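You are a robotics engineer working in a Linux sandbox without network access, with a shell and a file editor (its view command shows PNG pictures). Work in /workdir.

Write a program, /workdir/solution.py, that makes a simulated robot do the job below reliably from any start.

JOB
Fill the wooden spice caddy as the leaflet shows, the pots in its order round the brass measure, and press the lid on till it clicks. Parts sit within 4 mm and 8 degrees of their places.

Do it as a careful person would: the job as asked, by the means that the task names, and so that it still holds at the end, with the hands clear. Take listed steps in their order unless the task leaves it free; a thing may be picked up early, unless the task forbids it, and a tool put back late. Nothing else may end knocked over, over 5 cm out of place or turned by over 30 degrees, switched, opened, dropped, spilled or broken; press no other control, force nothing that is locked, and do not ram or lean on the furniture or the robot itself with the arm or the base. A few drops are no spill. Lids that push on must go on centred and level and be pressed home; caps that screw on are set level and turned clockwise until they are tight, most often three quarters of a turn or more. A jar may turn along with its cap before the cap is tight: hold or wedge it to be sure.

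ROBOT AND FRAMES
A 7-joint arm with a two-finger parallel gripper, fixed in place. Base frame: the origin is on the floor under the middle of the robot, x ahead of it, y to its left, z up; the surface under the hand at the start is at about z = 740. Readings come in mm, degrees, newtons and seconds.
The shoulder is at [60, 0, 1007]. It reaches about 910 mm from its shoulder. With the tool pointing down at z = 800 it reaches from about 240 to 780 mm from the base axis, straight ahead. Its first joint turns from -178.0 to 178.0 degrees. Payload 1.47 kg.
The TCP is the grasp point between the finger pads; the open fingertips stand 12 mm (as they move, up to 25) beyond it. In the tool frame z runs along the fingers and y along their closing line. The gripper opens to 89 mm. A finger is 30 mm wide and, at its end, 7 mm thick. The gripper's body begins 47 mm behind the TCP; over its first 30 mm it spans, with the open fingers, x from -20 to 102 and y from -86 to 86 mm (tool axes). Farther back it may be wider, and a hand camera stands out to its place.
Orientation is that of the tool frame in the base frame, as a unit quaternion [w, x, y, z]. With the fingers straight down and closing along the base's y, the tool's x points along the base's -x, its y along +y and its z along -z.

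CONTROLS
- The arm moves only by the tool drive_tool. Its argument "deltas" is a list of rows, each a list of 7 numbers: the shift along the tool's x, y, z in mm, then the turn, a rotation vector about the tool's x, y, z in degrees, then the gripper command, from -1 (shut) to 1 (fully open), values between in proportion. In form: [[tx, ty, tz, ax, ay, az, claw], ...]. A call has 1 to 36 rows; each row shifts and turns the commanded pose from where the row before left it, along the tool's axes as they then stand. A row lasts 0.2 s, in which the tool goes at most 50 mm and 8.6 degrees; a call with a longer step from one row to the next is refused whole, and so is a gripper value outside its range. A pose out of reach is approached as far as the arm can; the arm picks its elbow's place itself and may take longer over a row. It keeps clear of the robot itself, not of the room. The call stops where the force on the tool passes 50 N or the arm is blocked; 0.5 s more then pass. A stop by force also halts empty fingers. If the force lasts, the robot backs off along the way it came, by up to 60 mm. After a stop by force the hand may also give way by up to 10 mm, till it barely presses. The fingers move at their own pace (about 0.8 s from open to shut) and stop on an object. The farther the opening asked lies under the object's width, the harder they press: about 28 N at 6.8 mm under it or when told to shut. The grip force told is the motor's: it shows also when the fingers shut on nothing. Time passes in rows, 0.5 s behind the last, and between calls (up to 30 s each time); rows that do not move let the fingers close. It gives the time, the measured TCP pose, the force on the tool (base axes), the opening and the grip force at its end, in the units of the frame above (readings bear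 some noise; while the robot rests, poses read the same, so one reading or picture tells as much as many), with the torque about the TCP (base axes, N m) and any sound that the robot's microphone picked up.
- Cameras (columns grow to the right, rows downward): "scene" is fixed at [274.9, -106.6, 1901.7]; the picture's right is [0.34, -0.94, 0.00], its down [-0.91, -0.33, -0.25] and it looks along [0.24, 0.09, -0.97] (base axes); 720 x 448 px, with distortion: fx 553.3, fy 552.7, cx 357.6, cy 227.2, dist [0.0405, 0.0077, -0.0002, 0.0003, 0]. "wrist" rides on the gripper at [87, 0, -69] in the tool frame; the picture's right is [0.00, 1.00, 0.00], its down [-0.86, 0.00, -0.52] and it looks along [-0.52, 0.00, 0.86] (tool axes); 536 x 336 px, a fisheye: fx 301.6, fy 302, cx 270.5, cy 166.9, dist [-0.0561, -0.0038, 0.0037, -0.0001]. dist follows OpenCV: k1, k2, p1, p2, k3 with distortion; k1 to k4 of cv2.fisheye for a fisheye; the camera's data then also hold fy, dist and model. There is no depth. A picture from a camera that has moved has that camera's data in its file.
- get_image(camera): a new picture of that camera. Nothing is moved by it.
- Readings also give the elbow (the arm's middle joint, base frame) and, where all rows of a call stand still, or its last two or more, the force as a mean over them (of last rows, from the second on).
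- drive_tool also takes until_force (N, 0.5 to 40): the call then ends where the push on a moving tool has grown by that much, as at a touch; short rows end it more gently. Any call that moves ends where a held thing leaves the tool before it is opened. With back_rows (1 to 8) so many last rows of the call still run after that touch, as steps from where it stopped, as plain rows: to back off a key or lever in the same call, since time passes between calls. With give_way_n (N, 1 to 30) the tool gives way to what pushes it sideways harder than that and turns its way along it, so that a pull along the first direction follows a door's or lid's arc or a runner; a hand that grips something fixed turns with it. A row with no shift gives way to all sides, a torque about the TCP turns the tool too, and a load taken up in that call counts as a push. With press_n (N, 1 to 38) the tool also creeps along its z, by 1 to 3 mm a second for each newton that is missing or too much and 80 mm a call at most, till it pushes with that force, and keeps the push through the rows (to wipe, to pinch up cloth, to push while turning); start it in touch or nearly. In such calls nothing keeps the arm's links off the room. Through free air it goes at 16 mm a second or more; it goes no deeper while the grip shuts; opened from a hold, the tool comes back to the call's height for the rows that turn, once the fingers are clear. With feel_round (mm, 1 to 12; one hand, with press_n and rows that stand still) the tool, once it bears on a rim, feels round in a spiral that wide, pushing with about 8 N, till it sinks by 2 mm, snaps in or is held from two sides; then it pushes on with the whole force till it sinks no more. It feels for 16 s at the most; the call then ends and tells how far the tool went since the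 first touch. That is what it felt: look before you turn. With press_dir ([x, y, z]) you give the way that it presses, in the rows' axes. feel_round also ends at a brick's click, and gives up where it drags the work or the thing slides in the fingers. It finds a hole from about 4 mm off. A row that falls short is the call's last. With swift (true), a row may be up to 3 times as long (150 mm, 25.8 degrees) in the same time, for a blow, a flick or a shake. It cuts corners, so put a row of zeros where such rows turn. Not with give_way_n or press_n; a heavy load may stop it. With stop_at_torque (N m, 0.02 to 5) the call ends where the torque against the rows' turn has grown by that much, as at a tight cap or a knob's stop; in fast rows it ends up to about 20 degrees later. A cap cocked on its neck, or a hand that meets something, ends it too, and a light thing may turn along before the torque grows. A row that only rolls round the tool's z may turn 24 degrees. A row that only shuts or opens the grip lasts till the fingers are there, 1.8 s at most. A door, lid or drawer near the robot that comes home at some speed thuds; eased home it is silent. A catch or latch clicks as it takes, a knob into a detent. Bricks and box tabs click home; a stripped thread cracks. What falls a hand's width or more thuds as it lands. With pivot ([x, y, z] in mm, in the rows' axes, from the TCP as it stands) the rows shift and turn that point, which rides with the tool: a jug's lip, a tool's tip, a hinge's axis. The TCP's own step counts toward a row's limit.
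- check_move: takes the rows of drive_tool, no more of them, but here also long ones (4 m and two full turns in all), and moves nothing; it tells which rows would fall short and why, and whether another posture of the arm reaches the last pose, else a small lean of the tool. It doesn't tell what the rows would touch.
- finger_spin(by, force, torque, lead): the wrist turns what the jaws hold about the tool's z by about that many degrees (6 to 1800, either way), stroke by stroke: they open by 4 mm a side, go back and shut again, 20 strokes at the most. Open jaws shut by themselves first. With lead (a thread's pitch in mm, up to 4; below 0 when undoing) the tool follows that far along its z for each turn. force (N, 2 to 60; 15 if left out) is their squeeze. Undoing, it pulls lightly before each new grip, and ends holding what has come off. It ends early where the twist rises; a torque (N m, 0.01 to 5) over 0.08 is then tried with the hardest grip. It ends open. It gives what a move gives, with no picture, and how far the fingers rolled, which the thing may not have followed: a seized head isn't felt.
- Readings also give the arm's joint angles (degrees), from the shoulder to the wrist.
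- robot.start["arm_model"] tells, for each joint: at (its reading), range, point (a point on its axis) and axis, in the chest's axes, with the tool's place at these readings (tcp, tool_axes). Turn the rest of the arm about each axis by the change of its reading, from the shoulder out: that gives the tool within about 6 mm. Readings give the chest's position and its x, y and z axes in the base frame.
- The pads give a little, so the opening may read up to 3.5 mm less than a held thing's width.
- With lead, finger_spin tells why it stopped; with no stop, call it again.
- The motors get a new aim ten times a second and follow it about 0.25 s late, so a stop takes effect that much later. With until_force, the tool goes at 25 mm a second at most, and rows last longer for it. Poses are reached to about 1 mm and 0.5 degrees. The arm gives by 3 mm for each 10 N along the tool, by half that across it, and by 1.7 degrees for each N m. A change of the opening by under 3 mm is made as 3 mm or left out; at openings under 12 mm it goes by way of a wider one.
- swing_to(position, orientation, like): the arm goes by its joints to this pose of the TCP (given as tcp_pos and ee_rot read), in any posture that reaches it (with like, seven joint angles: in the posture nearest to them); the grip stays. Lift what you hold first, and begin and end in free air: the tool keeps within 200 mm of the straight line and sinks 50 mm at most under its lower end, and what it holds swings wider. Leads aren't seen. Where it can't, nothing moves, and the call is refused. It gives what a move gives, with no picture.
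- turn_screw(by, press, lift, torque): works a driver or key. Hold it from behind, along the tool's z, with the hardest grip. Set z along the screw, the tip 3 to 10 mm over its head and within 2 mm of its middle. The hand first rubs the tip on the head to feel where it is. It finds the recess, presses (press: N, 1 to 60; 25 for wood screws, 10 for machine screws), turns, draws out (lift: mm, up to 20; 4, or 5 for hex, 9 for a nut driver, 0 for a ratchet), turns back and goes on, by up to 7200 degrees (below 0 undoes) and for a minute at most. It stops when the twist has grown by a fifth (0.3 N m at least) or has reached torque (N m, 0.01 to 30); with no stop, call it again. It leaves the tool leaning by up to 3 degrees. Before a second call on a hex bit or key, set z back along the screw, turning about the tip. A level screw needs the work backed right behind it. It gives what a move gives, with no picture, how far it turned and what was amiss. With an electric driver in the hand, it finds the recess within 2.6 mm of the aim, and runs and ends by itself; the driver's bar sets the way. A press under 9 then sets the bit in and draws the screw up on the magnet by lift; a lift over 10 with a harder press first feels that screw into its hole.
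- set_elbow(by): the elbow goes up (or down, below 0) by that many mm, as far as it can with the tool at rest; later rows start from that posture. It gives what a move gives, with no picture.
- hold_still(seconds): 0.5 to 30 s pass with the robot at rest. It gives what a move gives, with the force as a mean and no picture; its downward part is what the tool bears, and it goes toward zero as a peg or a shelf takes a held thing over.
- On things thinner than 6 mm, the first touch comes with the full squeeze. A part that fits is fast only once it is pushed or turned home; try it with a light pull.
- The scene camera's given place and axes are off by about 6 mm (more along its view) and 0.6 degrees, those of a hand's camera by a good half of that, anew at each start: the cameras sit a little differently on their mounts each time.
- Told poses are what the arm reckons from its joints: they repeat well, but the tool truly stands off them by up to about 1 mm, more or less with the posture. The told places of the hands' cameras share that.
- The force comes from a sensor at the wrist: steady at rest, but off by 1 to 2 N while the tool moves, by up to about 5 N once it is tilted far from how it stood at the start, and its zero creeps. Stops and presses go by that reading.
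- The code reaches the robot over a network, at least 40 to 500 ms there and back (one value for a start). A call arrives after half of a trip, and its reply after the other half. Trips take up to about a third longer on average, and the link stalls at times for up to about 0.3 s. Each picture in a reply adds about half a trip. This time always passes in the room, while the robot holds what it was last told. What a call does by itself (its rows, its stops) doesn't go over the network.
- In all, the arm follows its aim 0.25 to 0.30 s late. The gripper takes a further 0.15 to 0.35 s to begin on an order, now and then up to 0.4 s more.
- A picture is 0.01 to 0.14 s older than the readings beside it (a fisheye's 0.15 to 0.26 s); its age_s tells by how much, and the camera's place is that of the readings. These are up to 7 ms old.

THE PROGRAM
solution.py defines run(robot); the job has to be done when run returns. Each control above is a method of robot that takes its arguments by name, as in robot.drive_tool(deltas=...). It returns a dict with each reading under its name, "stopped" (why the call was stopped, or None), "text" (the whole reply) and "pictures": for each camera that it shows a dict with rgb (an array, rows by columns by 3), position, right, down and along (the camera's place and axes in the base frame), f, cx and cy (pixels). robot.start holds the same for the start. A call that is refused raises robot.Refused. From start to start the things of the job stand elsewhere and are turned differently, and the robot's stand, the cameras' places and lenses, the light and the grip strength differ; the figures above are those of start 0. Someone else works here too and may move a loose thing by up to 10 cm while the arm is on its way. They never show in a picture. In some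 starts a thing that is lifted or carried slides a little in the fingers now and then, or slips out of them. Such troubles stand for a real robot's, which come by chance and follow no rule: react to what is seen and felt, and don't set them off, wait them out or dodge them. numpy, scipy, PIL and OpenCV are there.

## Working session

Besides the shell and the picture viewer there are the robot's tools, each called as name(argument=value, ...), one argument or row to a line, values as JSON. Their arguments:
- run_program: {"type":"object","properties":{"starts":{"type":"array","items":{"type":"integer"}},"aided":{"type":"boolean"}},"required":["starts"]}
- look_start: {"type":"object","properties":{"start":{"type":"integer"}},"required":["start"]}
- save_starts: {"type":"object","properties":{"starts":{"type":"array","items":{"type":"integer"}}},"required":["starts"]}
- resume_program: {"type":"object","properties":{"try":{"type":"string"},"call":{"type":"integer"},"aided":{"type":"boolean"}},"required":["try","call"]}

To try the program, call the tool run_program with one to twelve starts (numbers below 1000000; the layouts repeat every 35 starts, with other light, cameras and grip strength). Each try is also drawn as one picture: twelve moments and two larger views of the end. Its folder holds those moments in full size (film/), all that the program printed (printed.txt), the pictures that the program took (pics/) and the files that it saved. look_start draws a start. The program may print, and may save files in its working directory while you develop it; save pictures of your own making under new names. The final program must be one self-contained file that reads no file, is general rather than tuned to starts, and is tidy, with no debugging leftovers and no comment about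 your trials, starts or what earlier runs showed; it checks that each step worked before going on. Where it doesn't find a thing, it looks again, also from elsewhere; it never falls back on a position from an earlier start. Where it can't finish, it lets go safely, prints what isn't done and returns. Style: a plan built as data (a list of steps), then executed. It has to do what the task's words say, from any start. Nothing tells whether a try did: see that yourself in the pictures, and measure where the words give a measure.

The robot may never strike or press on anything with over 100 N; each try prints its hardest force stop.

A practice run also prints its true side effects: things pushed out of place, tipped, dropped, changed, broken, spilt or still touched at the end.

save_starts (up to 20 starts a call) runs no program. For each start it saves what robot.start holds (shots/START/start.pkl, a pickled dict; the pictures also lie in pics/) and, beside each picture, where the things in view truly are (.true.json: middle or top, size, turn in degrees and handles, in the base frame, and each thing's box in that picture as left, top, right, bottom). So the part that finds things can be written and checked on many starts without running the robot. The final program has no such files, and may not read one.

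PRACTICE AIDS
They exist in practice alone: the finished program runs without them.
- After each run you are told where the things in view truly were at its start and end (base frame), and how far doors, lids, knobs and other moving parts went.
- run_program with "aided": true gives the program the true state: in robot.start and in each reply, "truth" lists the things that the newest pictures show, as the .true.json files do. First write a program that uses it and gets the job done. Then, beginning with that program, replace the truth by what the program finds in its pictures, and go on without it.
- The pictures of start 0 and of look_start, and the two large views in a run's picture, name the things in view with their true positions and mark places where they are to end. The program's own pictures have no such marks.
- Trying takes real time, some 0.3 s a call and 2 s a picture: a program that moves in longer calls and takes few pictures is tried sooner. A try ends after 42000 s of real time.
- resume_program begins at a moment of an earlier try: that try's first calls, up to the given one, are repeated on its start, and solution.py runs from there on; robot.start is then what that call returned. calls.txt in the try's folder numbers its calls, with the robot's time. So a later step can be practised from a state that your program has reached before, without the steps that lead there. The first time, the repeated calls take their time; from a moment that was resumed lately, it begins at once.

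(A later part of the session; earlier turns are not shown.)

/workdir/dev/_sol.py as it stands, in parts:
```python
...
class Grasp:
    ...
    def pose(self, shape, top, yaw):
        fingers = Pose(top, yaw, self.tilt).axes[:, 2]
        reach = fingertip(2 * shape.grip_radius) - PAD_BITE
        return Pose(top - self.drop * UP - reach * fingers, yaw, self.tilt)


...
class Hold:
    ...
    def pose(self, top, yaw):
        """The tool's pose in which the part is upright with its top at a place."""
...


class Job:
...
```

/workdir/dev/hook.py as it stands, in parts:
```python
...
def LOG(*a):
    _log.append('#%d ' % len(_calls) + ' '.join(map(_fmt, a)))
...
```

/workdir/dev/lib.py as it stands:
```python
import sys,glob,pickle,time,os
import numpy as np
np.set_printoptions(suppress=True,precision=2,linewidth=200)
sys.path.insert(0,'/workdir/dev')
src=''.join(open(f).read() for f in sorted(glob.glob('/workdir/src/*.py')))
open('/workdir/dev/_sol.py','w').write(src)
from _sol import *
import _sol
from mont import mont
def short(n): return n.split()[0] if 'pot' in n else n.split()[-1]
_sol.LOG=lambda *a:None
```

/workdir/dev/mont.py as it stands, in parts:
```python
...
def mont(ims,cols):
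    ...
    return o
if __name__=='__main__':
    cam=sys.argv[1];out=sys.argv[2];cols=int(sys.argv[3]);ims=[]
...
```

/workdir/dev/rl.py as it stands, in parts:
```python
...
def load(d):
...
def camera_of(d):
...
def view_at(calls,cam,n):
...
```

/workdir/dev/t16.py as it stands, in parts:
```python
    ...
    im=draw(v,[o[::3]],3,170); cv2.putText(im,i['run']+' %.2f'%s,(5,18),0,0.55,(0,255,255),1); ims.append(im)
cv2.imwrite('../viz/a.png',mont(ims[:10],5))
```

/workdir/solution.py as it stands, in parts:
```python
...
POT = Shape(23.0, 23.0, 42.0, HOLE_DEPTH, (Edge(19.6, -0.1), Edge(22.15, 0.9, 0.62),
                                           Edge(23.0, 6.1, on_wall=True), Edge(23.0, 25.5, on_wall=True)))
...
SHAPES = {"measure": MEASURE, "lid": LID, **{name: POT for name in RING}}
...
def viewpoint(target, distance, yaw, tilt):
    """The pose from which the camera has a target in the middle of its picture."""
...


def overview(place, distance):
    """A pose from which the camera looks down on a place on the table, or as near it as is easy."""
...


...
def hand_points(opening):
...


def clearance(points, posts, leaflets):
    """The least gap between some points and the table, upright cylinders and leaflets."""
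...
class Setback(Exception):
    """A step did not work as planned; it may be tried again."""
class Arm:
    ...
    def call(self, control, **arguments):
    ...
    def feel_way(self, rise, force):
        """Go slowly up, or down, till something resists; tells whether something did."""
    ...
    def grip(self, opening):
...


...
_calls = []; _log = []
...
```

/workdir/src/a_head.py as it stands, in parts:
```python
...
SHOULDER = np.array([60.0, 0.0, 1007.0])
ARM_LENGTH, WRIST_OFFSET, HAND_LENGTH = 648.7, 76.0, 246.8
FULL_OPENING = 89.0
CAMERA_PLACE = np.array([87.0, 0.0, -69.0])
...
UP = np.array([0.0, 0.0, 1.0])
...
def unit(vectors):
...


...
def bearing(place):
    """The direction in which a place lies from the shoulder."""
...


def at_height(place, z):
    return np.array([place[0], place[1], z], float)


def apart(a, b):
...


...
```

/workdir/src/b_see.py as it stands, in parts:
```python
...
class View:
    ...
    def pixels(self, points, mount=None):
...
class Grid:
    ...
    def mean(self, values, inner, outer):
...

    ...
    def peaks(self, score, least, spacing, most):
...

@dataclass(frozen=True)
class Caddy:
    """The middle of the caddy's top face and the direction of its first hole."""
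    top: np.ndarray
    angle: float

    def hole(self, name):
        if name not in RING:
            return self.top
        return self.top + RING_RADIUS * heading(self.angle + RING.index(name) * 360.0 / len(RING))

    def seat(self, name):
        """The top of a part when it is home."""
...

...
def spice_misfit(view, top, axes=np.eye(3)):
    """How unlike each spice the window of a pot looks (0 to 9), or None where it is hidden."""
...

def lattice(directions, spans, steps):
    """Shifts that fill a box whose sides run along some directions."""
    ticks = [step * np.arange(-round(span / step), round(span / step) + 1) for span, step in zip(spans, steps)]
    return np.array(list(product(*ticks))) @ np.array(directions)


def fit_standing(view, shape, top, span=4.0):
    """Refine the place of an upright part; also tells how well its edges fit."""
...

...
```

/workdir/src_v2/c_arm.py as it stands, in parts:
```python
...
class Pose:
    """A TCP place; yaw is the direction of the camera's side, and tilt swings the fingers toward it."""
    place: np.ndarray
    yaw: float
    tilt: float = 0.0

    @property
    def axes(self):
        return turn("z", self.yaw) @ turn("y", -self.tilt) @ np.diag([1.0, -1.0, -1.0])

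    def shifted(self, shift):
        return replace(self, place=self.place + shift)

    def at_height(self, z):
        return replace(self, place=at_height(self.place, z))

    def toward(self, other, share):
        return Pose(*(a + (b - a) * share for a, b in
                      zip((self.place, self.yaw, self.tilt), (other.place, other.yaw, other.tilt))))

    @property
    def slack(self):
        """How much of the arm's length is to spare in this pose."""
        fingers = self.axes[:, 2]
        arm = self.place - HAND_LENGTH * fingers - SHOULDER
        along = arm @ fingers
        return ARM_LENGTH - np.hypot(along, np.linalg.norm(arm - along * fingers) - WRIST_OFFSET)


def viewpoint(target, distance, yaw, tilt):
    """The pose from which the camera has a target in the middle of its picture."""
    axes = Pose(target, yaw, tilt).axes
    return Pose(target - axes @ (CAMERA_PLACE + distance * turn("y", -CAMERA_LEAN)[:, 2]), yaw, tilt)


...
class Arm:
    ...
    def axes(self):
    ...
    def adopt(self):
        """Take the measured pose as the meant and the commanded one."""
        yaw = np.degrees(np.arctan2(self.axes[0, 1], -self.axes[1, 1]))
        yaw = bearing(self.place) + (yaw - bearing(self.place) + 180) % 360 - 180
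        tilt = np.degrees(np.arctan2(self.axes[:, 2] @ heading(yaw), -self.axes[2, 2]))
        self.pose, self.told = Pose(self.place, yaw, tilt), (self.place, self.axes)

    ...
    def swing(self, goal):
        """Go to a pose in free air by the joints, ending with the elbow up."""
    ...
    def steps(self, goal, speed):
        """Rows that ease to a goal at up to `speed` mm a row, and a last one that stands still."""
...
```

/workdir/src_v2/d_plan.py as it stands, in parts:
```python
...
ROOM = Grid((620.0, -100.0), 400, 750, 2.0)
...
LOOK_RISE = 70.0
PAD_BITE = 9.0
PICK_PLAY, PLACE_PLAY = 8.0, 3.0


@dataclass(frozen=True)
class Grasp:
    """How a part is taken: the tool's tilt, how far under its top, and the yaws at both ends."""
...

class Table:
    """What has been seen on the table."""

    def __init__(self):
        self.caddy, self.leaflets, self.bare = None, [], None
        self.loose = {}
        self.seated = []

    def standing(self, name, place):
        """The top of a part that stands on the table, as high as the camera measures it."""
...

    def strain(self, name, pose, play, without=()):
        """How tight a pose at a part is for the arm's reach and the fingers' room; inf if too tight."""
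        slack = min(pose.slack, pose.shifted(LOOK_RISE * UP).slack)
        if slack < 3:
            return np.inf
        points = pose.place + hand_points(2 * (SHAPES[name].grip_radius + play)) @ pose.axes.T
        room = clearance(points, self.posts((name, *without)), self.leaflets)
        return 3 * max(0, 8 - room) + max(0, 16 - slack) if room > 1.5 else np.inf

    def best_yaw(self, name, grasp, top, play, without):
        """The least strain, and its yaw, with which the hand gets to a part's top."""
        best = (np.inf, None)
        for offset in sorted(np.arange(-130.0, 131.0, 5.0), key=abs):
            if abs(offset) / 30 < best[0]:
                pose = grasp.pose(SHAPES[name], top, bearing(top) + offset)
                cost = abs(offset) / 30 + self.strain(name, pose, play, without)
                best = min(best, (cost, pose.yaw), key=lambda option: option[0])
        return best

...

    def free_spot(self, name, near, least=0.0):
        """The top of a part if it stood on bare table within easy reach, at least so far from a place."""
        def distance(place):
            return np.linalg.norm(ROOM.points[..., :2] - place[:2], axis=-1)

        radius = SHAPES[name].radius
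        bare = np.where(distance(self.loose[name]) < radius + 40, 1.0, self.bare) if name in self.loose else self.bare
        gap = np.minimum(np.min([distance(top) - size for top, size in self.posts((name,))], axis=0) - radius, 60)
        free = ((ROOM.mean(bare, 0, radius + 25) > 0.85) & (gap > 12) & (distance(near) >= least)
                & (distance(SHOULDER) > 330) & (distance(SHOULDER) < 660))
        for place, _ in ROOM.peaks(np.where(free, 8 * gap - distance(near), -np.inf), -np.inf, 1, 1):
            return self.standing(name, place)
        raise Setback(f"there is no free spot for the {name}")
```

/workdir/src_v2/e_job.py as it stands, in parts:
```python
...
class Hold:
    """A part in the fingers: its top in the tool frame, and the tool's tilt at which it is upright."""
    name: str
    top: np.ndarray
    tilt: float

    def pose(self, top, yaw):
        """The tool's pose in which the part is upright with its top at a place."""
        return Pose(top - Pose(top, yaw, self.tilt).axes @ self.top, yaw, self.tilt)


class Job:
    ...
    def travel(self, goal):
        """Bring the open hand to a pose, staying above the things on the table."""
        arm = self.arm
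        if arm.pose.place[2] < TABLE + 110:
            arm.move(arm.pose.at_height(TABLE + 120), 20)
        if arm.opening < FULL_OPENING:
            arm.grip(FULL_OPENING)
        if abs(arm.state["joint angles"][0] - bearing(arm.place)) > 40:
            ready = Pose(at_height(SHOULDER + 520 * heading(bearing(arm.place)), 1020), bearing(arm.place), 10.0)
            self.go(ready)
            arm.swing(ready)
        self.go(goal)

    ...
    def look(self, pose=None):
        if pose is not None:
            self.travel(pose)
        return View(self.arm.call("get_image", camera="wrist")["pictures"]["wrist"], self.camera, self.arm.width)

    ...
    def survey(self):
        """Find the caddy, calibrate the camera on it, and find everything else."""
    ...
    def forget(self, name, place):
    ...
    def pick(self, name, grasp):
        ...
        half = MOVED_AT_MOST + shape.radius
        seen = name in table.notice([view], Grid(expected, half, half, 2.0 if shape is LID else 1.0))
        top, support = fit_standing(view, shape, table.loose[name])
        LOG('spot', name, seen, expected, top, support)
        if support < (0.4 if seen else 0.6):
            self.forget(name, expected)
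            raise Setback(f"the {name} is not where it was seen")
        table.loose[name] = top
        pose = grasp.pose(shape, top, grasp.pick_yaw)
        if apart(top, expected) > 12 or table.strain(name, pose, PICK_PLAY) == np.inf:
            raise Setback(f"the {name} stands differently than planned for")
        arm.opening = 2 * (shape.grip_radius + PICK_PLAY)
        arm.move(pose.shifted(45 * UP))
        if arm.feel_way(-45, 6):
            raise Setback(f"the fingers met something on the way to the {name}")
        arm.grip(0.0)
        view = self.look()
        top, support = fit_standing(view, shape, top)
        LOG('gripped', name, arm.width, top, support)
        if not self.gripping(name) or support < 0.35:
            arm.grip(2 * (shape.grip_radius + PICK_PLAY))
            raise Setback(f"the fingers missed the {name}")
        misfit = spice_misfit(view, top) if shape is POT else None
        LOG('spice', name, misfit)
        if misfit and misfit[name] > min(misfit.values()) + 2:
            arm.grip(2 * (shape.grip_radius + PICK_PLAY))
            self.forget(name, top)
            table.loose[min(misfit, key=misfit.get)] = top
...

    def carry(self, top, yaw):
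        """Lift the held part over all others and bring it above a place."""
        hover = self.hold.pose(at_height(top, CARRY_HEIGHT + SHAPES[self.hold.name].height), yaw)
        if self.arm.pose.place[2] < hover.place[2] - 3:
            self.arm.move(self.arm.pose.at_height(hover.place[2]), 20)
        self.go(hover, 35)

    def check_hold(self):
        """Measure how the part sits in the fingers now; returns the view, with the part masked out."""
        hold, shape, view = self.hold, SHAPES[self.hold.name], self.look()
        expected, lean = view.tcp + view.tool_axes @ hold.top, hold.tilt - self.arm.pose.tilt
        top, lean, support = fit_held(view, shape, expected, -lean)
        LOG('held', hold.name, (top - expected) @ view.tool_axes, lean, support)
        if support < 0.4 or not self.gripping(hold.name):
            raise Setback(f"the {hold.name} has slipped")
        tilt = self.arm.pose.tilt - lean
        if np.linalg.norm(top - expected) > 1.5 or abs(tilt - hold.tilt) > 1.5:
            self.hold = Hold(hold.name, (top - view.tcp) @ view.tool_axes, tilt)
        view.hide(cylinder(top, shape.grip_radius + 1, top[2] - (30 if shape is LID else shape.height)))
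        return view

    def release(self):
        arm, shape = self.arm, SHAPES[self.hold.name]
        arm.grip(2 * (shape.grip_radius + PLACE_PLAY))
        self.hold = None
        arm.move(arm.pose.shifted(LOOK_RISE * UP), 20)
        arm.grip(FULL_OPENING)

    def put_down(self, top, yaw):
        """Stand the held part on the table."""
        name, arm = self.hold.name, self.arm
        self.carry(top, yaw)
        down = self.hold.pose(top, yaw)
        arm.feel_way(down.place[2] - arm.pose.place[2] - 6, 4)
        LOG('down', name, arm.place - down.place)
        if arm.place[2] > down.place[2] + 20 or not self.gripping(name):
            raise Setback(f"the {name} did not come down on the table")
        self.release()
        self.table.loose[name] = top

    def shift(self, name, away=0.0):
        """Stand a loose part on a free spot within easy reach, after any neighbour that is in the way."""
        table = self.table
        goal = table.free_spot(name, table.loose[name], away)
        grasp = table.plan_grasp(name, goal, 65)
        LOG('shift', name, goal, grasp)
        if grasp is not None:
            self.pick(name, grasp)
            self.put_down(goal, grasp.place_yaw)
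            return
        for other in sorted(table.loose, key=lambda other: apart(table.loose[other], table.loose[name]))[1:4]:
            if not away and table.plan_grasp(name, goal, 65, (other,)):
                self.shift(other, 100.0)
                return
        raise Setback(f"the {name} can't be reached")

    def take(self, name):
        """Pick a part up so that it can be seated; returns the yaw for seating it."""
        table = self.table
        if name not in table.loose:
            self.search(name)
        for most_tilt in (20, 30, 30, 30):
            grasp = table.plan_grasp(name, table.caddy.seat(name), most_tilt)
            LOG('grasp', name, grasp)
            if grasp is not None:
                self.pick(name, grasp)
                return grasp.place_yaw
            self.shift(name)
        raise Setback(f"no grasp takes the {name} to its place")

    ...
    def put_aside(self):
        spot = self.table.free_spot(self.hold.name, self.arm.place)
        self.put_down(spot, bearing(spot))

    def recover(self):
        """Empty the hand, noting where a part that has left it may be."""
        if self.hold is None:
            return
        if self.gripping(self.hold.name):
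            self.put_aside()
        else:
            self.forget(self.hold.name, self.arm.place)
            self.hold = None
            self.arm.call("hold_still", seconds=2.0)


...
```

```bash
cd /workdir; python3 - <<'E'
p='/workdir/src/a_head.py'; s=open(p).read()
s=s.replace('''ARM_LENGTH, WRIST_OFFSET, HAND_LENGTH = 648.7, 76.0, 246.8
''','''ARM_LENGTH, WRIST_OFFSET, WRIST_RADIUS, HAND_LENGTH = 648.7, 76.0, 50.0, 246.8
''')
s=s.replace('''def at_height(place, z):''','''def wrap(angle, about=0.0):
    """The same direction, within half a turn of another."""
    return about + (angle - about + 180) % 360 - 180


def at_height(place, z):''')
open(p,'w').write(s)

p='/workdir/src/c_arm.py'; s=open(p).read()
a=s.index('    @property\n    def slack'); b=s.index('def viewpoint')
s=s[:a]+'''    @property
    def wrist(self):
        """Where the forearm ends: off the hand's axis, toward the shoulder."""
        fingers = self.axes[:, 2]
        root = self.place - HAND_LENGTH * fingers
        return root + WRIST_OFFSET * unit(np.cross(fingers, np.cross(SHOULDER - root, fingers)))

    @property
    def slack(self):
        """How much of the arm's length is to spare in this pose."""
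        return ARM_LENGTH - np.linalg.norm(self.wrist - SHOULDER)


'''+s[b:]
s=s.replace('''        yaw = np.degrees(np.arctan2(self.axes[0, 1], -self.axes[1, 1]))
        yaw = bearing(self.place) + (yaw - bearing(self.place) + 180) % 360 - 180
''','''        yaw = wrap(np.degrees(np.arctan2(self.axes[0, 1], -self.axes[1, 1])), bearing(self.place))
''')
open(p,'w').write(s)
E
cat > dev/x5.py <<'E'


def run(robot):
    job = Job(robot); arm = job.arm
    arm.swing(Pose(np.array([560., 0, 950]), 0, 10))
    for tilt, offs in ((55, (0, 30, 60, 90, 120)), (30, (0, 60, 90, 130)), (0, (0, 140, 160)), (-30, (0, 60, 90, 120, 140, 160))):
        for off in offs:
            out = []
            for r in (280, 330, 380, 430, 480, 540, 600, 660, 720):
                goal = Pose(np.array([60. + r, 0, 772]), off, tilt)
                hover = goal.shifted(80 * UP)
                rows = arm.steps(hover, 100)
                keep = arm.pose, arm.told
                arm.pose, arm.told = hover, (hover.place, hover.axes)
                rows += arm.steps(goal, 100)
                arm.pose, arm.told = keep
                if len(rows) > 36:
                    rows = None
                    n = 20; path = [arm.pose.toward(hover, s) for s in np.linspace(0, 1, n)] + [goal]
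                    rows = [np.r_[(b.place - a.place) @ a.axes, Rotation.from_matrix(a.axes.T @ b.axes).as_rotvec(degrees=True)] for a, b in zip(path, path[1:])]
                r_ = robot.check_move(deltas=[[*map(float, x), 1.0] for x in rows])
                ok = 'short' not in r_['text'] or 'No row' in r_['text'] or 'no row' in r_['text']
                out.append('%d:%s(%d,%d)' % (r, 'ok' if ok else 'NO', apart(goal.wrist, SHOULDER), goal.slack))
                LOG('cm', tilt, off, r, r_['text'][:300].replace('\n', ' | '))
            LOG('row', tilt, off, *out)
E
python3 dev/exp.py dev/x5.py
```

```text
(no output)
```

run_program(
  starts=[22],
  aided=true,
)

```text
start 22: the program ran to its end; ended at 21 s after 163 calls; force stops 0; side effects: none; picture: runs/015_start22/film.png
truly, at the start (base frame, mm): round wooden spice caddy middle [693.0, -97.0, 757.0], turned -90.0 degrees; yellow turmeric pot middle [780.0, 180.0, 761.0], turned 24.0 degrees; red chilli pot middle [544.0, 88.0, 761.0], turned 79.0 degrees; white salt pot middle [589.0, 194.0, 761.0], turned -75.0 degrees; green fennel pot middle [908.0, 132.0, 761.0], turned 180.0 degrees; black mustard pot middle [678.0, 111.0, 761.0], turned 36.0 degrees; beige coriander pot middle [394.0, -9.0, 761.0], turned -62.0 degrees; brown cumin pot middle [683.0, 259.0, 761.0], turned 150.0 degrees; brass measure middle [515.0, 10.0, 760.0], turned 3.0 degrees; wooden window lid middle [624.0, -422.0, 777.0], turned -147.0 degrees
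truly, at the end (base frame, mm): round wooden spice caddy middle [693.0, -97.0, 757.0], turned -90.0 degrees; yellow turmeric pot middle [780.0, 180.0, 761.0], turned 24.0 degrees; red chilli pot middle [544.0, 88.0, 761.0], turned 79.0 degrees; white salt pot middle [589.0, 194.0, 761.0], turned -75.0 degrees; green fennel pot middle [908.0, 132.0, 761.0], turned 180.0 degrees; black mustard pot middle [678.0, 111.0, 761.0], turned 36.0 degrees; beige coriander pot middle [394.0, -9.0, 761.0], turned -62.0 degrees; brown cumin pot middle [683.0, 259.0, 761.0], turned 150.0 degrees; brass measure middle [515.0, 10.0, 760.0], turned 3.0 degrees; wooden window lid middle [624.0, -422.0, 777.0], turned -147.0 degrees; spice caddy leaflet middle [930.0, -146.0, 873.0], turned -90.0 degrees; blue guide ring middle [595.0, 380.0, 745.0], turned -134.0 degrees; white studded wheel middle [685.0, 380.0, 747.0], turned 141.0 degrees
```

```bash
cd /workdir; grep ' cm ' runs/015_start22/log.txt | sed -n '1p;4p;9p;100p' | cut -c1-400; grep ' row ' runs/015_start22/log.txt | grep -v ' cm ' | cut -c1-220
```

```text
#2 cm 55 0 280 would fall short: row 8, 9 (row 8: the arm would meet the robot's body; short by 22.0 mm and 4.0 degrees; no clear posture reaches the last pose from here; it does with the tool turned by [-9.0, 0.0, -12.0] degrees about the base axes)
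#5 cm 55 0 430 every row is in reach
#10 cm 55 0 720 every row is in reach
#101 cm 0 160 280 every row is in reach
#10 row 55 0 280:NO(121,523) 330:NO(171,474) 380:ok(134,443) 430:ok(184,407) 480:ok(234,367) 540:ok(294,315) 600:ok(354,261) 660:ok(414,206) 720:ok(474,149)
#19 row 55 30 280:NO(88,534) 330:ok(128,496) 380:ok(171,454) 430:ok(216,410) 480:ok(263,364) 540:ok(321,309) 600:ok(379,252) 660:ok(438,195) 720:ok(497,137)
#28 row 55 60 280:ok(178,457) 330:ok(215,421) 380:ok(255,381) 430:ok(298,339) 480:ok(343,295) 540:ok(398,240) 600:ok(454,184) 660:ok(511,128) 720:ok(569,71)
#37 row 55 90 280:ok(280,362) 330:ok(319,322) 380:ok(361,281) 430:ok(405,238) 480:ok(449,193) 540:ok(504,138) 600:ok(560,83) 660:ok(617,27) 720:NO(674,-29)
#46 row 55 120 280:ok(364,281) 330:ok(408,237) 380:ok(454,191) 430:ok(500,145) 480:ok(546,99) 540:ok(603,42) 600:NO(660,-14) 660:NO(718,-72) 720:NO(776,-130)
#55 row 30 0 280:NO(90,540) 330:ok(140,495) 380:ok(190,448) 430:ok(240,400) 480:ok(290,351) 540:ok(350,292) 600:ok(410,233) 660:ok(470,174) 720:ok(530,114)
#64 row 30 60 280:ok(167,480) 330:ok(213,434) 380:ok(260,387) 430:ok(308,339) 480:ok(356,290) 540:ok(415,232) 600:ok(473,173) 660:ok(532,114) 720:ok(592,55)
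#73 row 30 90 280:ok(231,416) 330:ok(277,371) 380:ok(324,324) 430:ok(372,276) 480:ok(420,228) 540:ok(478,170) 600:ok(536,111) 660:ok(595,52) 720:NO(654,-6)
#82 row 30 130 280:ok(302,346) 330:ok(350,298) 380:ok(399,249) 430:ok(448,200) 480:ok(497,151) 540:ok(556,92) 600:ok(615,33) 660:NO(674,-26) 720:NO(734,-85)
#91 row 0 0 280:ok(204,444) 330:ok(254,394) 380:ok(304,344) 430:ok(354,294) 480:ok(404,244) 540:ok(464,184) 600:ok(524,124) 660:ok(584,64) 720:ok(644,4)
#100 row 0 140 280:ok(204,444) 330:ok(254,394) 380:ok(304,344) 430:ok(354,294) 480:ok(404,244) 540:ok(464,184) 600:ok(524,124) 660:ok(584,64) 720:ok(644,4)
#109 row 0 160 280:ok(204,444) 330:ok(254,394) 380:ok(304,344) 430:ok(354,294) 480:ok(404,244) 540:ok(464,184) 600:ok(524,124) 660:ok(584,64) 720:ok(644,4)
#118 row -30 0 280:ok(337,310) 330:ok(387,260) 380:ok(437,210) 430:ok(487,160) 480:ok(537,110) 540:ok(597,50) 600:NO(657,-9) 660:NO(717,-69) 720:NO(777,-129)
#127 row -30 60 280:ok(287,361) 330:ok(335,313) 380:ok(383,265) 430:ok(431,216) 480:ok(480,168) 540:ok(539,109) 600:ok(598,50) 660:NO(657,-8) 720:NO(716,-67)
#136 row -30 90 280:ok(231,416) 330:ok(277,371) 380:ok(324,324) 430:ok(372,276) 480:ok(420,228) 540:ok(478,170) 600:ok(536,111) 660:ok(595,52) 720:NO(654,-6)
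#145 row -30 120 280:ok(167,480) 330:ok(213,434) 380:ok(260,387) 430:ok(308,339) 480:ok(356,290) 540:ok(415,232) 600:ok(473,173) 660:ok(532,114) 720:ok(592,55)
#154 row -30 140 280:ok(128,515) 330:ok(175,469) 380:ok(223,421) 430:ok(272,373) 480:ok(321,324) 540:ok(380,265) 600:ok(440,206) 660:ok(499,147) 720:ok(559,87)
#163 row -30 160 280:ok(101,535) 330:ok(149,490) 380:ok(199,442) 430:ok(248,394) 480:ok(298,345) 540:ok(358,286) 600:ok(418,226) 660:ok(478,167) 720:ok(537,107)
```

```bash
cd /workdir; python3 - <<'E'
p='/workdir/src/d_plan.py'; s=open(p).read()
s=s.replace('''PICK_PLAY, PLACE_PLAY = 8.0, 3.0
''','''PICK_PLAY, PLACE_PLAY = 8.0, 3.0
BACK_TILT, FORWARD_TILT = -30.0, 55.0
''')
s=s.replace('''class Table:
''','''@dataclass(frozen=True)
class Righting:
    """A move of a fallen part: where it is gripped, its width there, and how and where it is set down."""
    pick: Pose
    width: float
    grasp: Grasp
    spot: np.ndarray


class Table:
''')
a=s.index('    def strain('); b=s.index('    def best_yaw')
s=s[:a]+'''    def strain(self, pose, opening, without):
        """How tight a pose is for the arm's reach and the hand's room; inf if too tight."""
        slack = min(pose.slack, pose.shifted(LOOK_RISE * UP).slack)
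        if (slack < 3 or abs(pose.yaw - bearing(pose.place)) > 160
                or apart(pose.place - HAND_LENGTH * pose.axes[:, 2], SHOULDER) < 170):
            return np.inf
        posts = self.posts(without)
        room = min(clearance(pose.place + hand_points(opening) @ pose.axes.T, posts, self.leaflets),
                   clearance(pose.wrist[None], posts, self.leaflets) - WRIST_RADIUS)
        return 3 * max(0, 8 - room) + max(0, 16 - slack) if room > 1.5 else np.inf

'''+s[b:]
s=s.replace('''                cost = abs(offset) / 30 + self.strain(name, pose, play, without)
''','''                cost = abs(offset) / 30 + self.strain(pose, 2 * (SHAPES[name].grip_radius + play), (name, *without))
''')
a=s.index('    def free_spot(')
s=s[:a]+'''    def plan_righting(self, name, rest):
        """The easiest move that turns a fallen part toward upright, or lays it where that can be done."""
        shape, top = SHAPES[name], self.standing(name, rest.middle)
        lying = rest.lean == 90

        def reach_for(top, yaw, tilt, width):
            pose = Grasp(tilt, 21.5).pose(shape, top, wrap(yaw, bearing(top)))
            return self.strain(pose, width + 2 * PICK_PLAY, (name,)) + abs(pose.yaw - bearing(top)) / 30, pose

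        picks = []
        for side, tilt in product(range(0, 360, 90 if lying else 30), (BACK_TILT, -20, 0, 15, 30, 45)):
            turning = tilt < 0 and not (lying and side)
            width = shape.height if lying and side % 180 else 2 * shape.radius
            cost, pose = reach_for(top, rest.yaw + side, tilt, width)
            picks.append((cost + (tilt if turning else 30 + abs(tilt) + side % 180 / 9), pose, width, turning))
        cost, pick, width, turning = min(picks, key=lambda option: option[0])
        best = (np.inf, None)
        for spot, offset in product(self.free_spots(name, top), range(-120, 121, 30)):
            grasp = Grasp(FORWARD_TILT if turning else pick.tilt, 18.0, place_yaw=bearing(spot) + offset)
            total = (cost + apart(spot, top) / 50 + abs(offset) / 30
                     + self.strain(grasp.pose(shape, spot, grasp.place_yaw), width + 2 * PLACE_PLAY, (name,)))
            if not (turning and lying):
                toward = grasp.place_yaw + (rest.yaw - pick.yaw if lying else 0)
                total += reach_for(spot, toward, BACK_TILT, 2 * shape.radius)[0]
            best = min(best, (total, Righting(pick, width, grasp, spot)), key=lambda option: option[0])
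        if best[1] is None:
            raise Setback(f"the fallen {name} can't be reached")
        return best[1]

    def free_spots(self, name, near, least=0.0):
        """Tops of a part if it stood on bare table within easy reach, at least so far from a place."""
        def distance(place):
            return np.linalg.norm(ROOM.points[..., :2] - place[:2], axis=-1)

        radius = SHAPES[name].radius
        bare = np.where(distance(self.loose[name]) < radius + 40, 1.0, self.bare) if name in self.loose else self.bare
        gap = np.minimum(np.min([distance(top) - size for top, size in self.posts((name,))], axis=0) - radius, 60)
        free = ((ROOM.mean(bare, 0, radius + 25) > 0.85) & (gap > 12) & (distance(near) >= least)
                & (distance(SHOULDER) > 330) & (distance(SHOULDER) < 660))
        spots = ROOM.peaks(np.where(free, 8 * gap - distance(near), -np.inf), -np.inf, 70, 12)
        if not spots:
            raise Setback(f"there is no free spot for the {name}")
        return [self.standing(name, place) for place, _ in spots]

'''
open(p,'w').write(s)

p='/workdir/src/b_see.py'; s=open(p).read()
s=s.replace('''def lattice(''','''@dataclass(frozen=True)
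class Rest:
    """How a part rests on the table: its top leans toward yaw by 0, 90 (on its side) or 180 degrees."""
    middle: np.ndarray
    yaw: float
    lean: float


def lattice(''')
open(p,'w').write(s)

p='/workdir/src/e_job.py'; s=open(p).read()
s=s.replace('''    """A part in the fingers: its top in the tool frame, and the tool's tilt at which it is upright."""
    name: str
''','''    """A part in the fingers: its top in the tool frame, and the tool's tilt at which it is upright."""
    name: str
    width: float
''')
a=s.index('        pose = grasp.pose(shape, top, grasp.pick_yaw)\n'); b=s.index('    def carry(')
s=s[:a]+'''        pose, width = grasp.pose(shape, top, grasp.pick_yaw), 2 * shape.grip_radius
        if apart(top, expected) > 12 or table.strain(pose, width + 2 * PICK_PLAY, (name,)) == np.inf:
            raise Setback(f"the {name} stands differently than planned for")
        self.close_on(name, pose, width)
        view = self.look()
        top, support = fit_standing(view, shape, top)
        LOG('gripped', name, arm.width, top, support)
        misfit = spice_misfit(view, top) if shape is POT else None
        LOG('spice', name, misfit)
        self.forget(name, top)
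        if support < 0.45 or misfit and misfit[name] > min(misfit.values()) + 2:
            arm.grip(width + 2 * PICK_PLAY)
            raise Setback(f"what the fingers hold does not look like the {name}")
        self.hold = Hold(name, width, (top - view.tcp) @ view.tool_axes, grasp.tilt)

    def close_on(self, name, pose, width):
        """Lower the fingers round a part from above it, and grip it."""
        arm = self.arm
        arm.opening = width + 2 * PICK_PLAY
        arm.move(pose.shifted(45 * UP))
        if arm.feel_way(-45, 6):
            raise Setback(f"the fingers met something on the way to the {name}")
        arm.grip(0.0)
        if abs(arm.width - width) > 3:
            arm.grip(width + 2 * PICK_PLAY)
            raise Setback(f"the fingers missed the {name}")

    @property
    def gripping(self):
        return abs(self.arm.width - self.hold.width) <= 3

'''+s[b:]
s=s.replace('self.gripping(hold.name)','self.gripping').replace('self.gripping(self.hold.name)','self.gripping').replace('self.gripping(name)','self.gripping')
s=s.replace('''        if np.linalg.norm(top - expected) > 1.5 or abs(tilt - hold.tilt) > 1.5:
            self.hold = Hold(hold.name, (top - view.tcp) @ view.tool_axes, tilt)''','''        if np.linalg.norm(top - expected) > 2 or abs(tilt - hold.tilt) > 1.5:
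            self.hold = replace(hold, top=(top - view.tcp) @ view.tool_axes, tilt=tilt)''')
s=s.replace('''        arm, shape = self.arm, SHAPES[self.hold.name]
        arm.grip(2 * (shape.grip_radius + PLACE_PLAY))''','''        arm = self.arm
        arm.grip(self.hold.width + 2 * PLACE_PLAY)''')
s=s.replace("table.free_spot(name, table.loose[name], away)","table.free_spots(name, table.loose[name], away)[0]")
s=s.replace("self.table.free_spot(self.hold.name, self.arm.place)","self.table.free_spots(self.hold.name, self.arm.place)[0]")
s=s.replace('''    def take(self, name):''','''    def right(self, name, rest):
        """Turn a fallen part a quarter of the way round, or lay it where that can be done."""
        move = self.table.plan_righting(name, rest)
        LOG('right', name, rest, move)
        self.travel(move.pick.shifted(LOOK_RISE * UP))
        self.close_on(name, move.pick, move.width)
        down = move.grasp.pose(SHAPES[name], move.spot, move.grasp.place_yaw)
        self.hold = Hold(name, move.width, (move.spot - down.place) @ down.axes, down.tilt)
        self.put_down(move.spot, down.yaw)
        self.forget(name, move.spot)

    def take(self, name):''')
s=s.replace("arm.feel_way(down.place[2] - arm.pose.place[2] - 6, 4)","arm.feel_way(down.place[2] - arm.pose.place[2] - 10, 4)")
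open(p,'w').write(s)
E
cat > dev/x6.py <<'E'


def _truth(job, name):
    r = job.arm.call("get_image", camera="scene")
    for t in r['truth']:
        if t['name'].startswith(name + ' ') and 'pot' in t['name'] or t['name'] == 'brass ' + name:
            return t


def _views(job, name, place, yaw, lean):
    n = []
    for pose in (overview(place + (-60, 60, 0), 330), overview(place + (-60, -60, 0), 330),
                 viewpoint(at_height(place, 760), 200, bearing(place), 31), viewpoint(at_height(place, 760), 190, bearing(place) + 70, 0)):
        job.look(pose); n.append(len(_calls))
    t = [t for t in _calls[-1][2]['truth'] if t['name'].startswith(name + ' ') and 'pot' in t['name'] or t['name'] == 'brass ' + name][0]
    LOG('sample', name, n, t['centre'], t['tilt'], t['yaw'], yaw, lean)
    return np.array(t['centre'], float)


def _tip(job, name, top, pick_yaw, off):
    shape = SHAPES[name]
    pick = Grasp(-30, 21.5).pose(shape, top, pick_yaw)
    assert job.table.strain(pick, 2 * shape.radius + 16, (name,)) < np.inf
    job.travel(pick.shifted(LOOK_RISE * UP))
    job.close_on(name, pick, 2 * shape.radius)
    job.forget(name, top)
    spot = job.table.standing(name, YARD)
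    down = Grasp(55, 18).pose(shape, spot, bearing(spot) + off)
    job.hold = Hold(name, 2 * shape.radius, (spot - down.place) @ down.axes, 55)
    job.put_down(spot, down.yaw)
    job.forget(name, spot)
    return down.yaw


YARD = np.array([470., -230, 740])
def run(robot):
    job = Job(robot); table = job.table
    job.survey()
    for name, off in (("measure", 50), ("beige", -40), ("red", 60), ("white", -50), ("black", 40)):
        top = table.loose[name]
        home = top.copy()
        opts = [(table.strain(Grasp(-30, 21.5).pose(SHAPES[name], top, bearing(top) + o), 2 * SHAPES[name].radius + 16, (name,)) + abs(o) / 30, o) for o in range(-150, 151, 15)]
        if min(opts)[0] == np.inf: LOG('skip', name); continue
        yaw = _tip(job, name, top, bearing(top) + min(opts)[1], off)
        place = _views(job, name, YARD, yaw + 180, 90)
        if name in ("measure", "beige", "white"):
            yaw = _tip(job, name, table.standing(name, place), yaw, -off)
            place = _views(job, name, YARD, yaw, 180)
            rest = Rest(place, 0, 180)
            job.right(name, rest)
            place = _views(job, name, job.last_seen[name], job.arm.pose.yaw, 90) if False else None
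            y = _log[-1]
            move = _last[0]
            place = _views(job, name, move.spot, move.grasp.place_yaw, 90)
            rest = Rest(place, move.grasp.place_yaw, 90)
        else:
            rest = Rest(place, yaw + 180, 90)
        for _ in range(2):
            job.right(name, rest); move = _last[0]
            up = move.grasp.tilt == 55
            y = move.grasp.place_yaw + rest.yaw - move.pick.yaw
            place = _views(job, name, move.spot, y, 0 if up else 90)
            if up: break
            rest = Rest(place, y, 90)
        table.loose[name] = table.standing(name, place)
        job.seat(name)


_last = [None]
_pr = Table.plan_righting
def _plan(self, name, rest):
    _last[0] = _pr(self, name, rest); return _last[0]
Table.plan_righting = _plan
E
python3 dev/exp.py dev/x6.py; python3 -m pyflakes solution.py
```

```text
python3.13: No module named pyflakes
```

run_program(
  starts=[22,57],
  aided=true,
)

```text
start 22: the program ran to its end; ended at 947 s after 450 calls; force stops 0; side effects: none; picture: runs/016_start22/film.png
truly, at the start (base frame, mm): round wooden spice caddy middle [693.0, -97.0, 757.0], turned -90.0 degrees; yellow turmeric pot middle [780.0, 180.0, 761.0], turned 24.0 degrees; red chilli pot middle [544.0, 88.0, 761.0], turned 79.0 degrees; white salt pot middle [589.0, 194.0, 761.0], turned -75.0 degrees; green fennel pot middle [908.0, 132.0, 761.0], turned 180.0 degrees; black mustard pot middle [678.0, 111.0, 761.0], turned 36.0 degrees; beige coriander pot middle [394.0, -9.0, 761.0], turned -62.0 degrees; brown cumin pot middle [683.0, 259.0, 761.0], turned 150.0 degrees; brass measure middle [515.0, 10.0, 760.0], turned 3.0 degrees; wooden window lid middle [624.0, -422.0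, 777.0], turned -147.0 degrees
truly, at the end (base frame, mm): round wooden spice caddy middle [693.0, -97.0, 757.0], turned -90.0 degrees; yellow turmeric pot middle [780.0, 180.0, 761.0], turned 24.0 degrees; red chilli pot middle [648.0, -153.0, 781.0], turned -95.0 degrees; white salt pot middle [709.0, -167.0, 781.0], turned -113.0 degrees; green fennel pot middle [908.0, 132.0, 761.0], turned 180.0 degrees; black mustard pot middle [757.0, -66.0, 781.0], turned 93.0 degrees; beige coriander pot middle [708.0, -27.0, 781.0], turned -84.0 degrees; brown cumin pot middle [683.0, 259.0, 761.0], turned 150.0 degrees; brass measure middle [692.0, -98.0, 780.0], turned 47.0 degrees; wooden window lid middle [624.0, -422.0, 777.0], turned -147.0 degrees; spice caddy leaflet middle [930.0, -146.0, 873.0], turned -90.0 degrees

start 57: the program ran to its end; ended at 328 s after 150 calls; force stops 0; side effects: none; picture: runs/016_start57/film.png
truly, at the start (base frame, mm): round wooden spice caddy middle [693.0, -97.0, 757.0], turned -90.0 degrees; yellow turmeric pot middle [780.0, 180.0, 761.0], turned 24.0 degrees; red chilli pot middle [544.0, 88.0, 761.0], turned 79.0 degrees; white salt pot middle [589.0, 194.0, 761.0], turned -75.0 degrees; green fennel pot middle [908.0, 132.0, 761.0], turned 180.0 degrees; black mustard pot middle [678.0, 111.0, 761.0], turned 36.0 degrees; beige coriander pot middle [394.0, -9.0, 761.0], turned -62.0 degrees; brown cumin pot middle [683.0, 259.0, 761.0], turned 150.0 degrees; brass measure middle [515.0, 10.0, 760.0], turned 3.0 degrees; wooden window lid middle [624.0, -422.0, 777.0], turned -147.0 degrees
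truly, at the end (base frame, mm): round wooden spice caddy middle [693.0, -97.0, 757.0], turned -90.0 degrees; yellow turmeric pot middle [780.0, 180.0, 761.0], turned 24.0 degrees; red chilli pot middle [544.0, 88.0, 761.0], turned 79.0 degrees; white salt pot middle [589.0, 194.0, 761.0], turned -75.0 degrees; green fennel pot middle [908.0, 132.0, 761.0], turned 180.0 degrees; black mustard pot middle [678.0, 111.0, 761.0], turned 36.0 degrees; beige coriander pot middle [470.0, -229.0, 763.0], turned -159.0 degrees; brown cumin pot middle [683.0, 259.0, 761.0], turned 150.0 degrees; brass measure middle [693.0, -96.0, 780.0], turned 48.0 degrees; wooden window lid middle [624.0, -422.0, 777.0], turned -147.0 degrees
Traceback (most recent call last):
  File "solution.py", line 1380, in run
    try: _run(_Proxy(robot))
         ~~~~^^^^^^^^^^^^^^^
  File "solution.py", line 1326, in run
    yaw = _tip(job, name, table.standing(name, place), yaw, -off)
  File "solution.py", line 1302, in _tip
    assert job.table.strain(pick, 2 * shape.radius + 16, (name,)) < np.inf
           ^^^^^^^^^^^^^^^^^^^^^^^^^^^^^^^^^^^^^^^^^^^^^^^^^^^^^^^^^^^^^^^
AssertionError
```

```bash
cd /workdir; for r in 22 57; do grep -E ' (sample|right|down|STOP|HEARD|skip|loose) ' runs/016_start$r/log.txt | sed 's/  */ /g' | cut -c1-200; done
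```

```text
#18 loose {lid:[ 624. -420. 813.97] measure:[516. 10. 779.97] red:[544. 88. 781.97] black:[678. 110. 781.97] green:[910. 132. 781.97] yellow:[782. 178. 781.97] brown:[684. 258. 781.97] white:[590. 194
#25 down measure [ 1.12 -0.09 -3.99]
#37 sample measure (31 33 35 37) (468.00 -231.00 756.00) 90 -70.00 200.71 90
#44 down measure [ 0.87 -0.82 -0.89]
#60 sample measure (50 54 58 60) (471.00 -232.00 760.00) 180 111.00 -79.29 180
#60 right measure ([ 471. -232. 760.] 0 180) (([ 478.78 -232. 771.94] 0.00 -30.00) 32.00 (55.00 18.00 0.00 -25.99) [ 540. -234. 779.97])
#69 down measure [ 0.95 -0.98 -4.19]
#83 sample measure (77 79 81 83) (541.00 -231.00 756.00) 91 64.00 -25.99 90
#83 right measure ([ 541. -231. 756.] -25.99 90) (([ 547.99 -234.41 771.94] -25.99 -30.00) 32.00 (55.00 18.00 0.00 -25.80) [ 540. -232. 779.97])
#90 down measure [ 0.87 -0.14 -1.19]
#106 sample measure (96 100 104 106) (542.00 -233.00 760.00) 0 30.00 -25.80 0
#128 down beige [ 0.41 -0.87 2.04]
#144 sample beige (134 138 142 144) (469.00 -230.00 763.00) 90 -160.00 110.71 90
#153 down beige [ 1.32 0.16 -0.56]
#167 sample beige (161 163 165 167) (467.00 -232.00 761.00) 180 -105.00 10.71 180
#167 right beige ([ 467. -232. 761.] 0 180) (([ 474.09 -232. 772.71] 0.00 -30.00) 46.00 (55.00 18.00 0.00 -21.11) [ 490. -166. 781.92])
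#176 down beige [ 0.54 -0.09 1.04]
#190 sample beige (184 186 188 190) (490.00 -165.00 763.00) 90 -111.00 -21.11 90
#190 right beige ([ 490. -165. 763.] -21.11 90) (([ 496.62 -167.55 772.71] -21.11 -30.00) 46.00 (55.00 18.00 0.00 -21.11) [ 490. -166. 781.92])
#199 down beige [ 1.14 -0.79 -1.16]
#211 sample beige (205 207 209 211) (487.00 -165.00 761.00) 0 -103.00 -21.11 0
#235 down red [0.79 0.44 0.45]
#251 sample red (243 245 249 251) (468.00 -230.00 763.00) 90 121.00 210.71 90
#251 right red ([ 468. -230. 763.] 210.71 90) (([ 461.9 -233.62 772.7 ] -149.29 -30.00) 46.00 (55.00 18.00 0.00 -29.41) [ 468. -230. 781.91])
#260 down red [ 1.62 -0.91 -0.05]
#274 sample red (268 270 272 274) (465.00 -229.00 761.00) 0 -110.00 330.59 0
#296 down white [-0.34 -0.22 1.29]
#314 sample white (304 308 312 314) (469.00 -230.00 763.00) 90 -169.00 100.71 90
#323 down white [ 0.37 -0.59 -1.31]
#335 sample white (329 331 333 335) (467.00 -231.00 761.00) 180 -79.00 20.71 180
#335 right white ([ 467. -231. 761.] 0 180) (([ 474.09 -231. 772.76] 0.00 -30.00) 46.00 (55.00 18.00 0.00 -21.11) [ 490. -166. 781.97])
#342 down white [0.94 0.01 0.39]
#356 sample white (350 352 354 356) (490.00 -167.00 763.00) 90 -111.00 -21.11 90
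#356 right white ([ 490. -167. 763.] -21.11 90) (([ 496.62 -169.55 772.76] -21.11 -30.00) 46.00 (55.00 18.00 0.00 -21.34) [ 490. -168. 781.97])
#365 down white [ 1.03 -0.03 -1.01]
#377 sample white (371 373 375 377) (487.00 -167.00 761.00) 0 -120.00 -21.34 0
#401 down black [ 1.62 -0.84 -0.04]
#413 sample black (407 409 411 413) (471.00 -231.00 763.00) 90 -79.00 190.71 90
#413 right black ([ 471. -231. 763.] 190.71 90) (([ 464.03 -232.32 772.79] -169.29 -30.00) 46.00 (55.00 18.00 0.00 -29.50) [ 470. -232. 782.])
#421 down black [ 0.82 -0.52 -2.14]
#435 sample black (429 431 433 435) (468.00 -231.00 761.00) 0 69.00 330.50 0
#18 loose {lid:[ 624. -418. 813.73] measure:[514. 12. 779.73] red:[544. 88. 781.73] black:[676. 112. 781.73] green:[908. 134. 781.73] yellow:[780. 180. 781.73] brown:[682. 258. 781.73] white:[588. 194
#25 down measure [ 1.02 0.41 -4.45]
#37 sample measure (31 33 35 37) (470.00 -231.00 756.00) 90 -69.00 200.71 90
#44 down measure [ 0.87 -0.42 -0.35]
#60 sample measure (50 54 58 60) (472.00 -233.00 760.00) 180 114.00 -79.29 180
#60 right measure ([ 472. -233. 760.] 0 180) (([ 479.78 -233. 771.69] 0.00 -30.00) 32.00 (55.00 18.00 0.00 -21.80) [ 470. -164. 779.73])
#69 down measure [ 1.13 -0.13 -2.25]
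#89 sample measure (77 81 85 89) (472.00 -161.00 756.00) 91 68.00 -21.80 90
#89 right measure ([ 472. -161. 756.] -21.80 90) (([ 479.22 -163.89 771.69] -21.80 -30.00) 32.00 (55.00 18.00 0.00 -21.46) [ 472. -162. 779.73])
#98 down measure [ 0.56 -0.36 0.15]
#112 sample measure (106 108 110 112) (475.00 -164.00 760.00) 0 35.00 -21.46 0
#134 down beige [ 0.81 -0.57 0.72]
#150 sample beige (140 144 148 150) (470.00 -229.00 763.00) 90 -159.00 110.71 90
```

View /workdir/runs/016_start22/film.png

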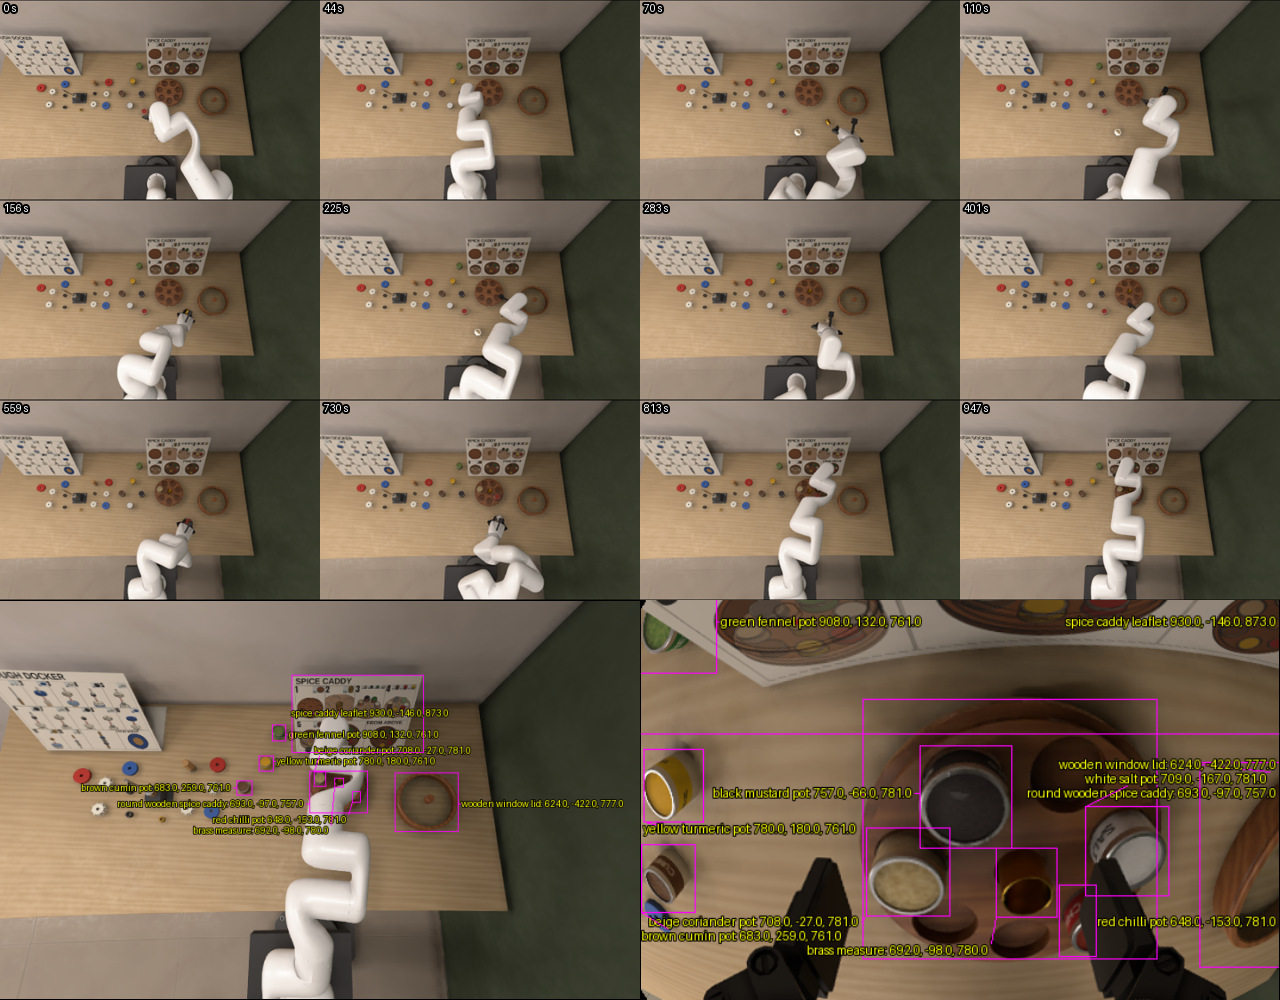

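```bash
cd /workdir/dev; cat > fs.py <<'E'
from rl import *
import re
def samples(pat='016*'):
    for d in sorted(glob.glob('/workdir/runs/'+pat)):
        s,c=load(d); cam=camera_of(d)
        for l in open(d+'/log.txt'):
            m=re.match(r'#\d+ sample (\w+) \((.*?)\) \((.*?)\) (\S+) (\S+) (\S+) (\S+)',l)
            if m:
                ns=list(map(int,m[2].split()))
                yield dict(run=d[-7:],name=m[1],ns=ns,views=[view_at(c,cam,n) for n in ns],rest=Rest(np.array(m[3].split(),float),float(m[6]),float(m[7])))
if __name__=='__main__':
    ims=[]
    for i in samples('016_start22'):
        if i['name'] in('white',) and i['rest'].lean==0: continue
        for k in (0,2,3):
            v=i['views'][k]; p=v.pixels(i['rest'].middle).astype(int); h=35 if k==0 else 55
            im=cv2.copyMakeBorder(v.lens['rgb'][...,::-1].copy(),h,h,h,h,0)[p[1]:p[1]+2*h,p[0]:p[0]+2*h]
            im=cv2.resize(im,(180,180),interpolation=cv2.INTER_CUBIC); cv2.putText(im,'%s %d'%(i['name'],i['rest'].lean),(3,14),0,0.45,(0,255,255),1); ims.append(im)
    cv2.imwrite('../viz/a.png',mont(ims,9))
E
python3 fs.py
```

```text
(no output)
```

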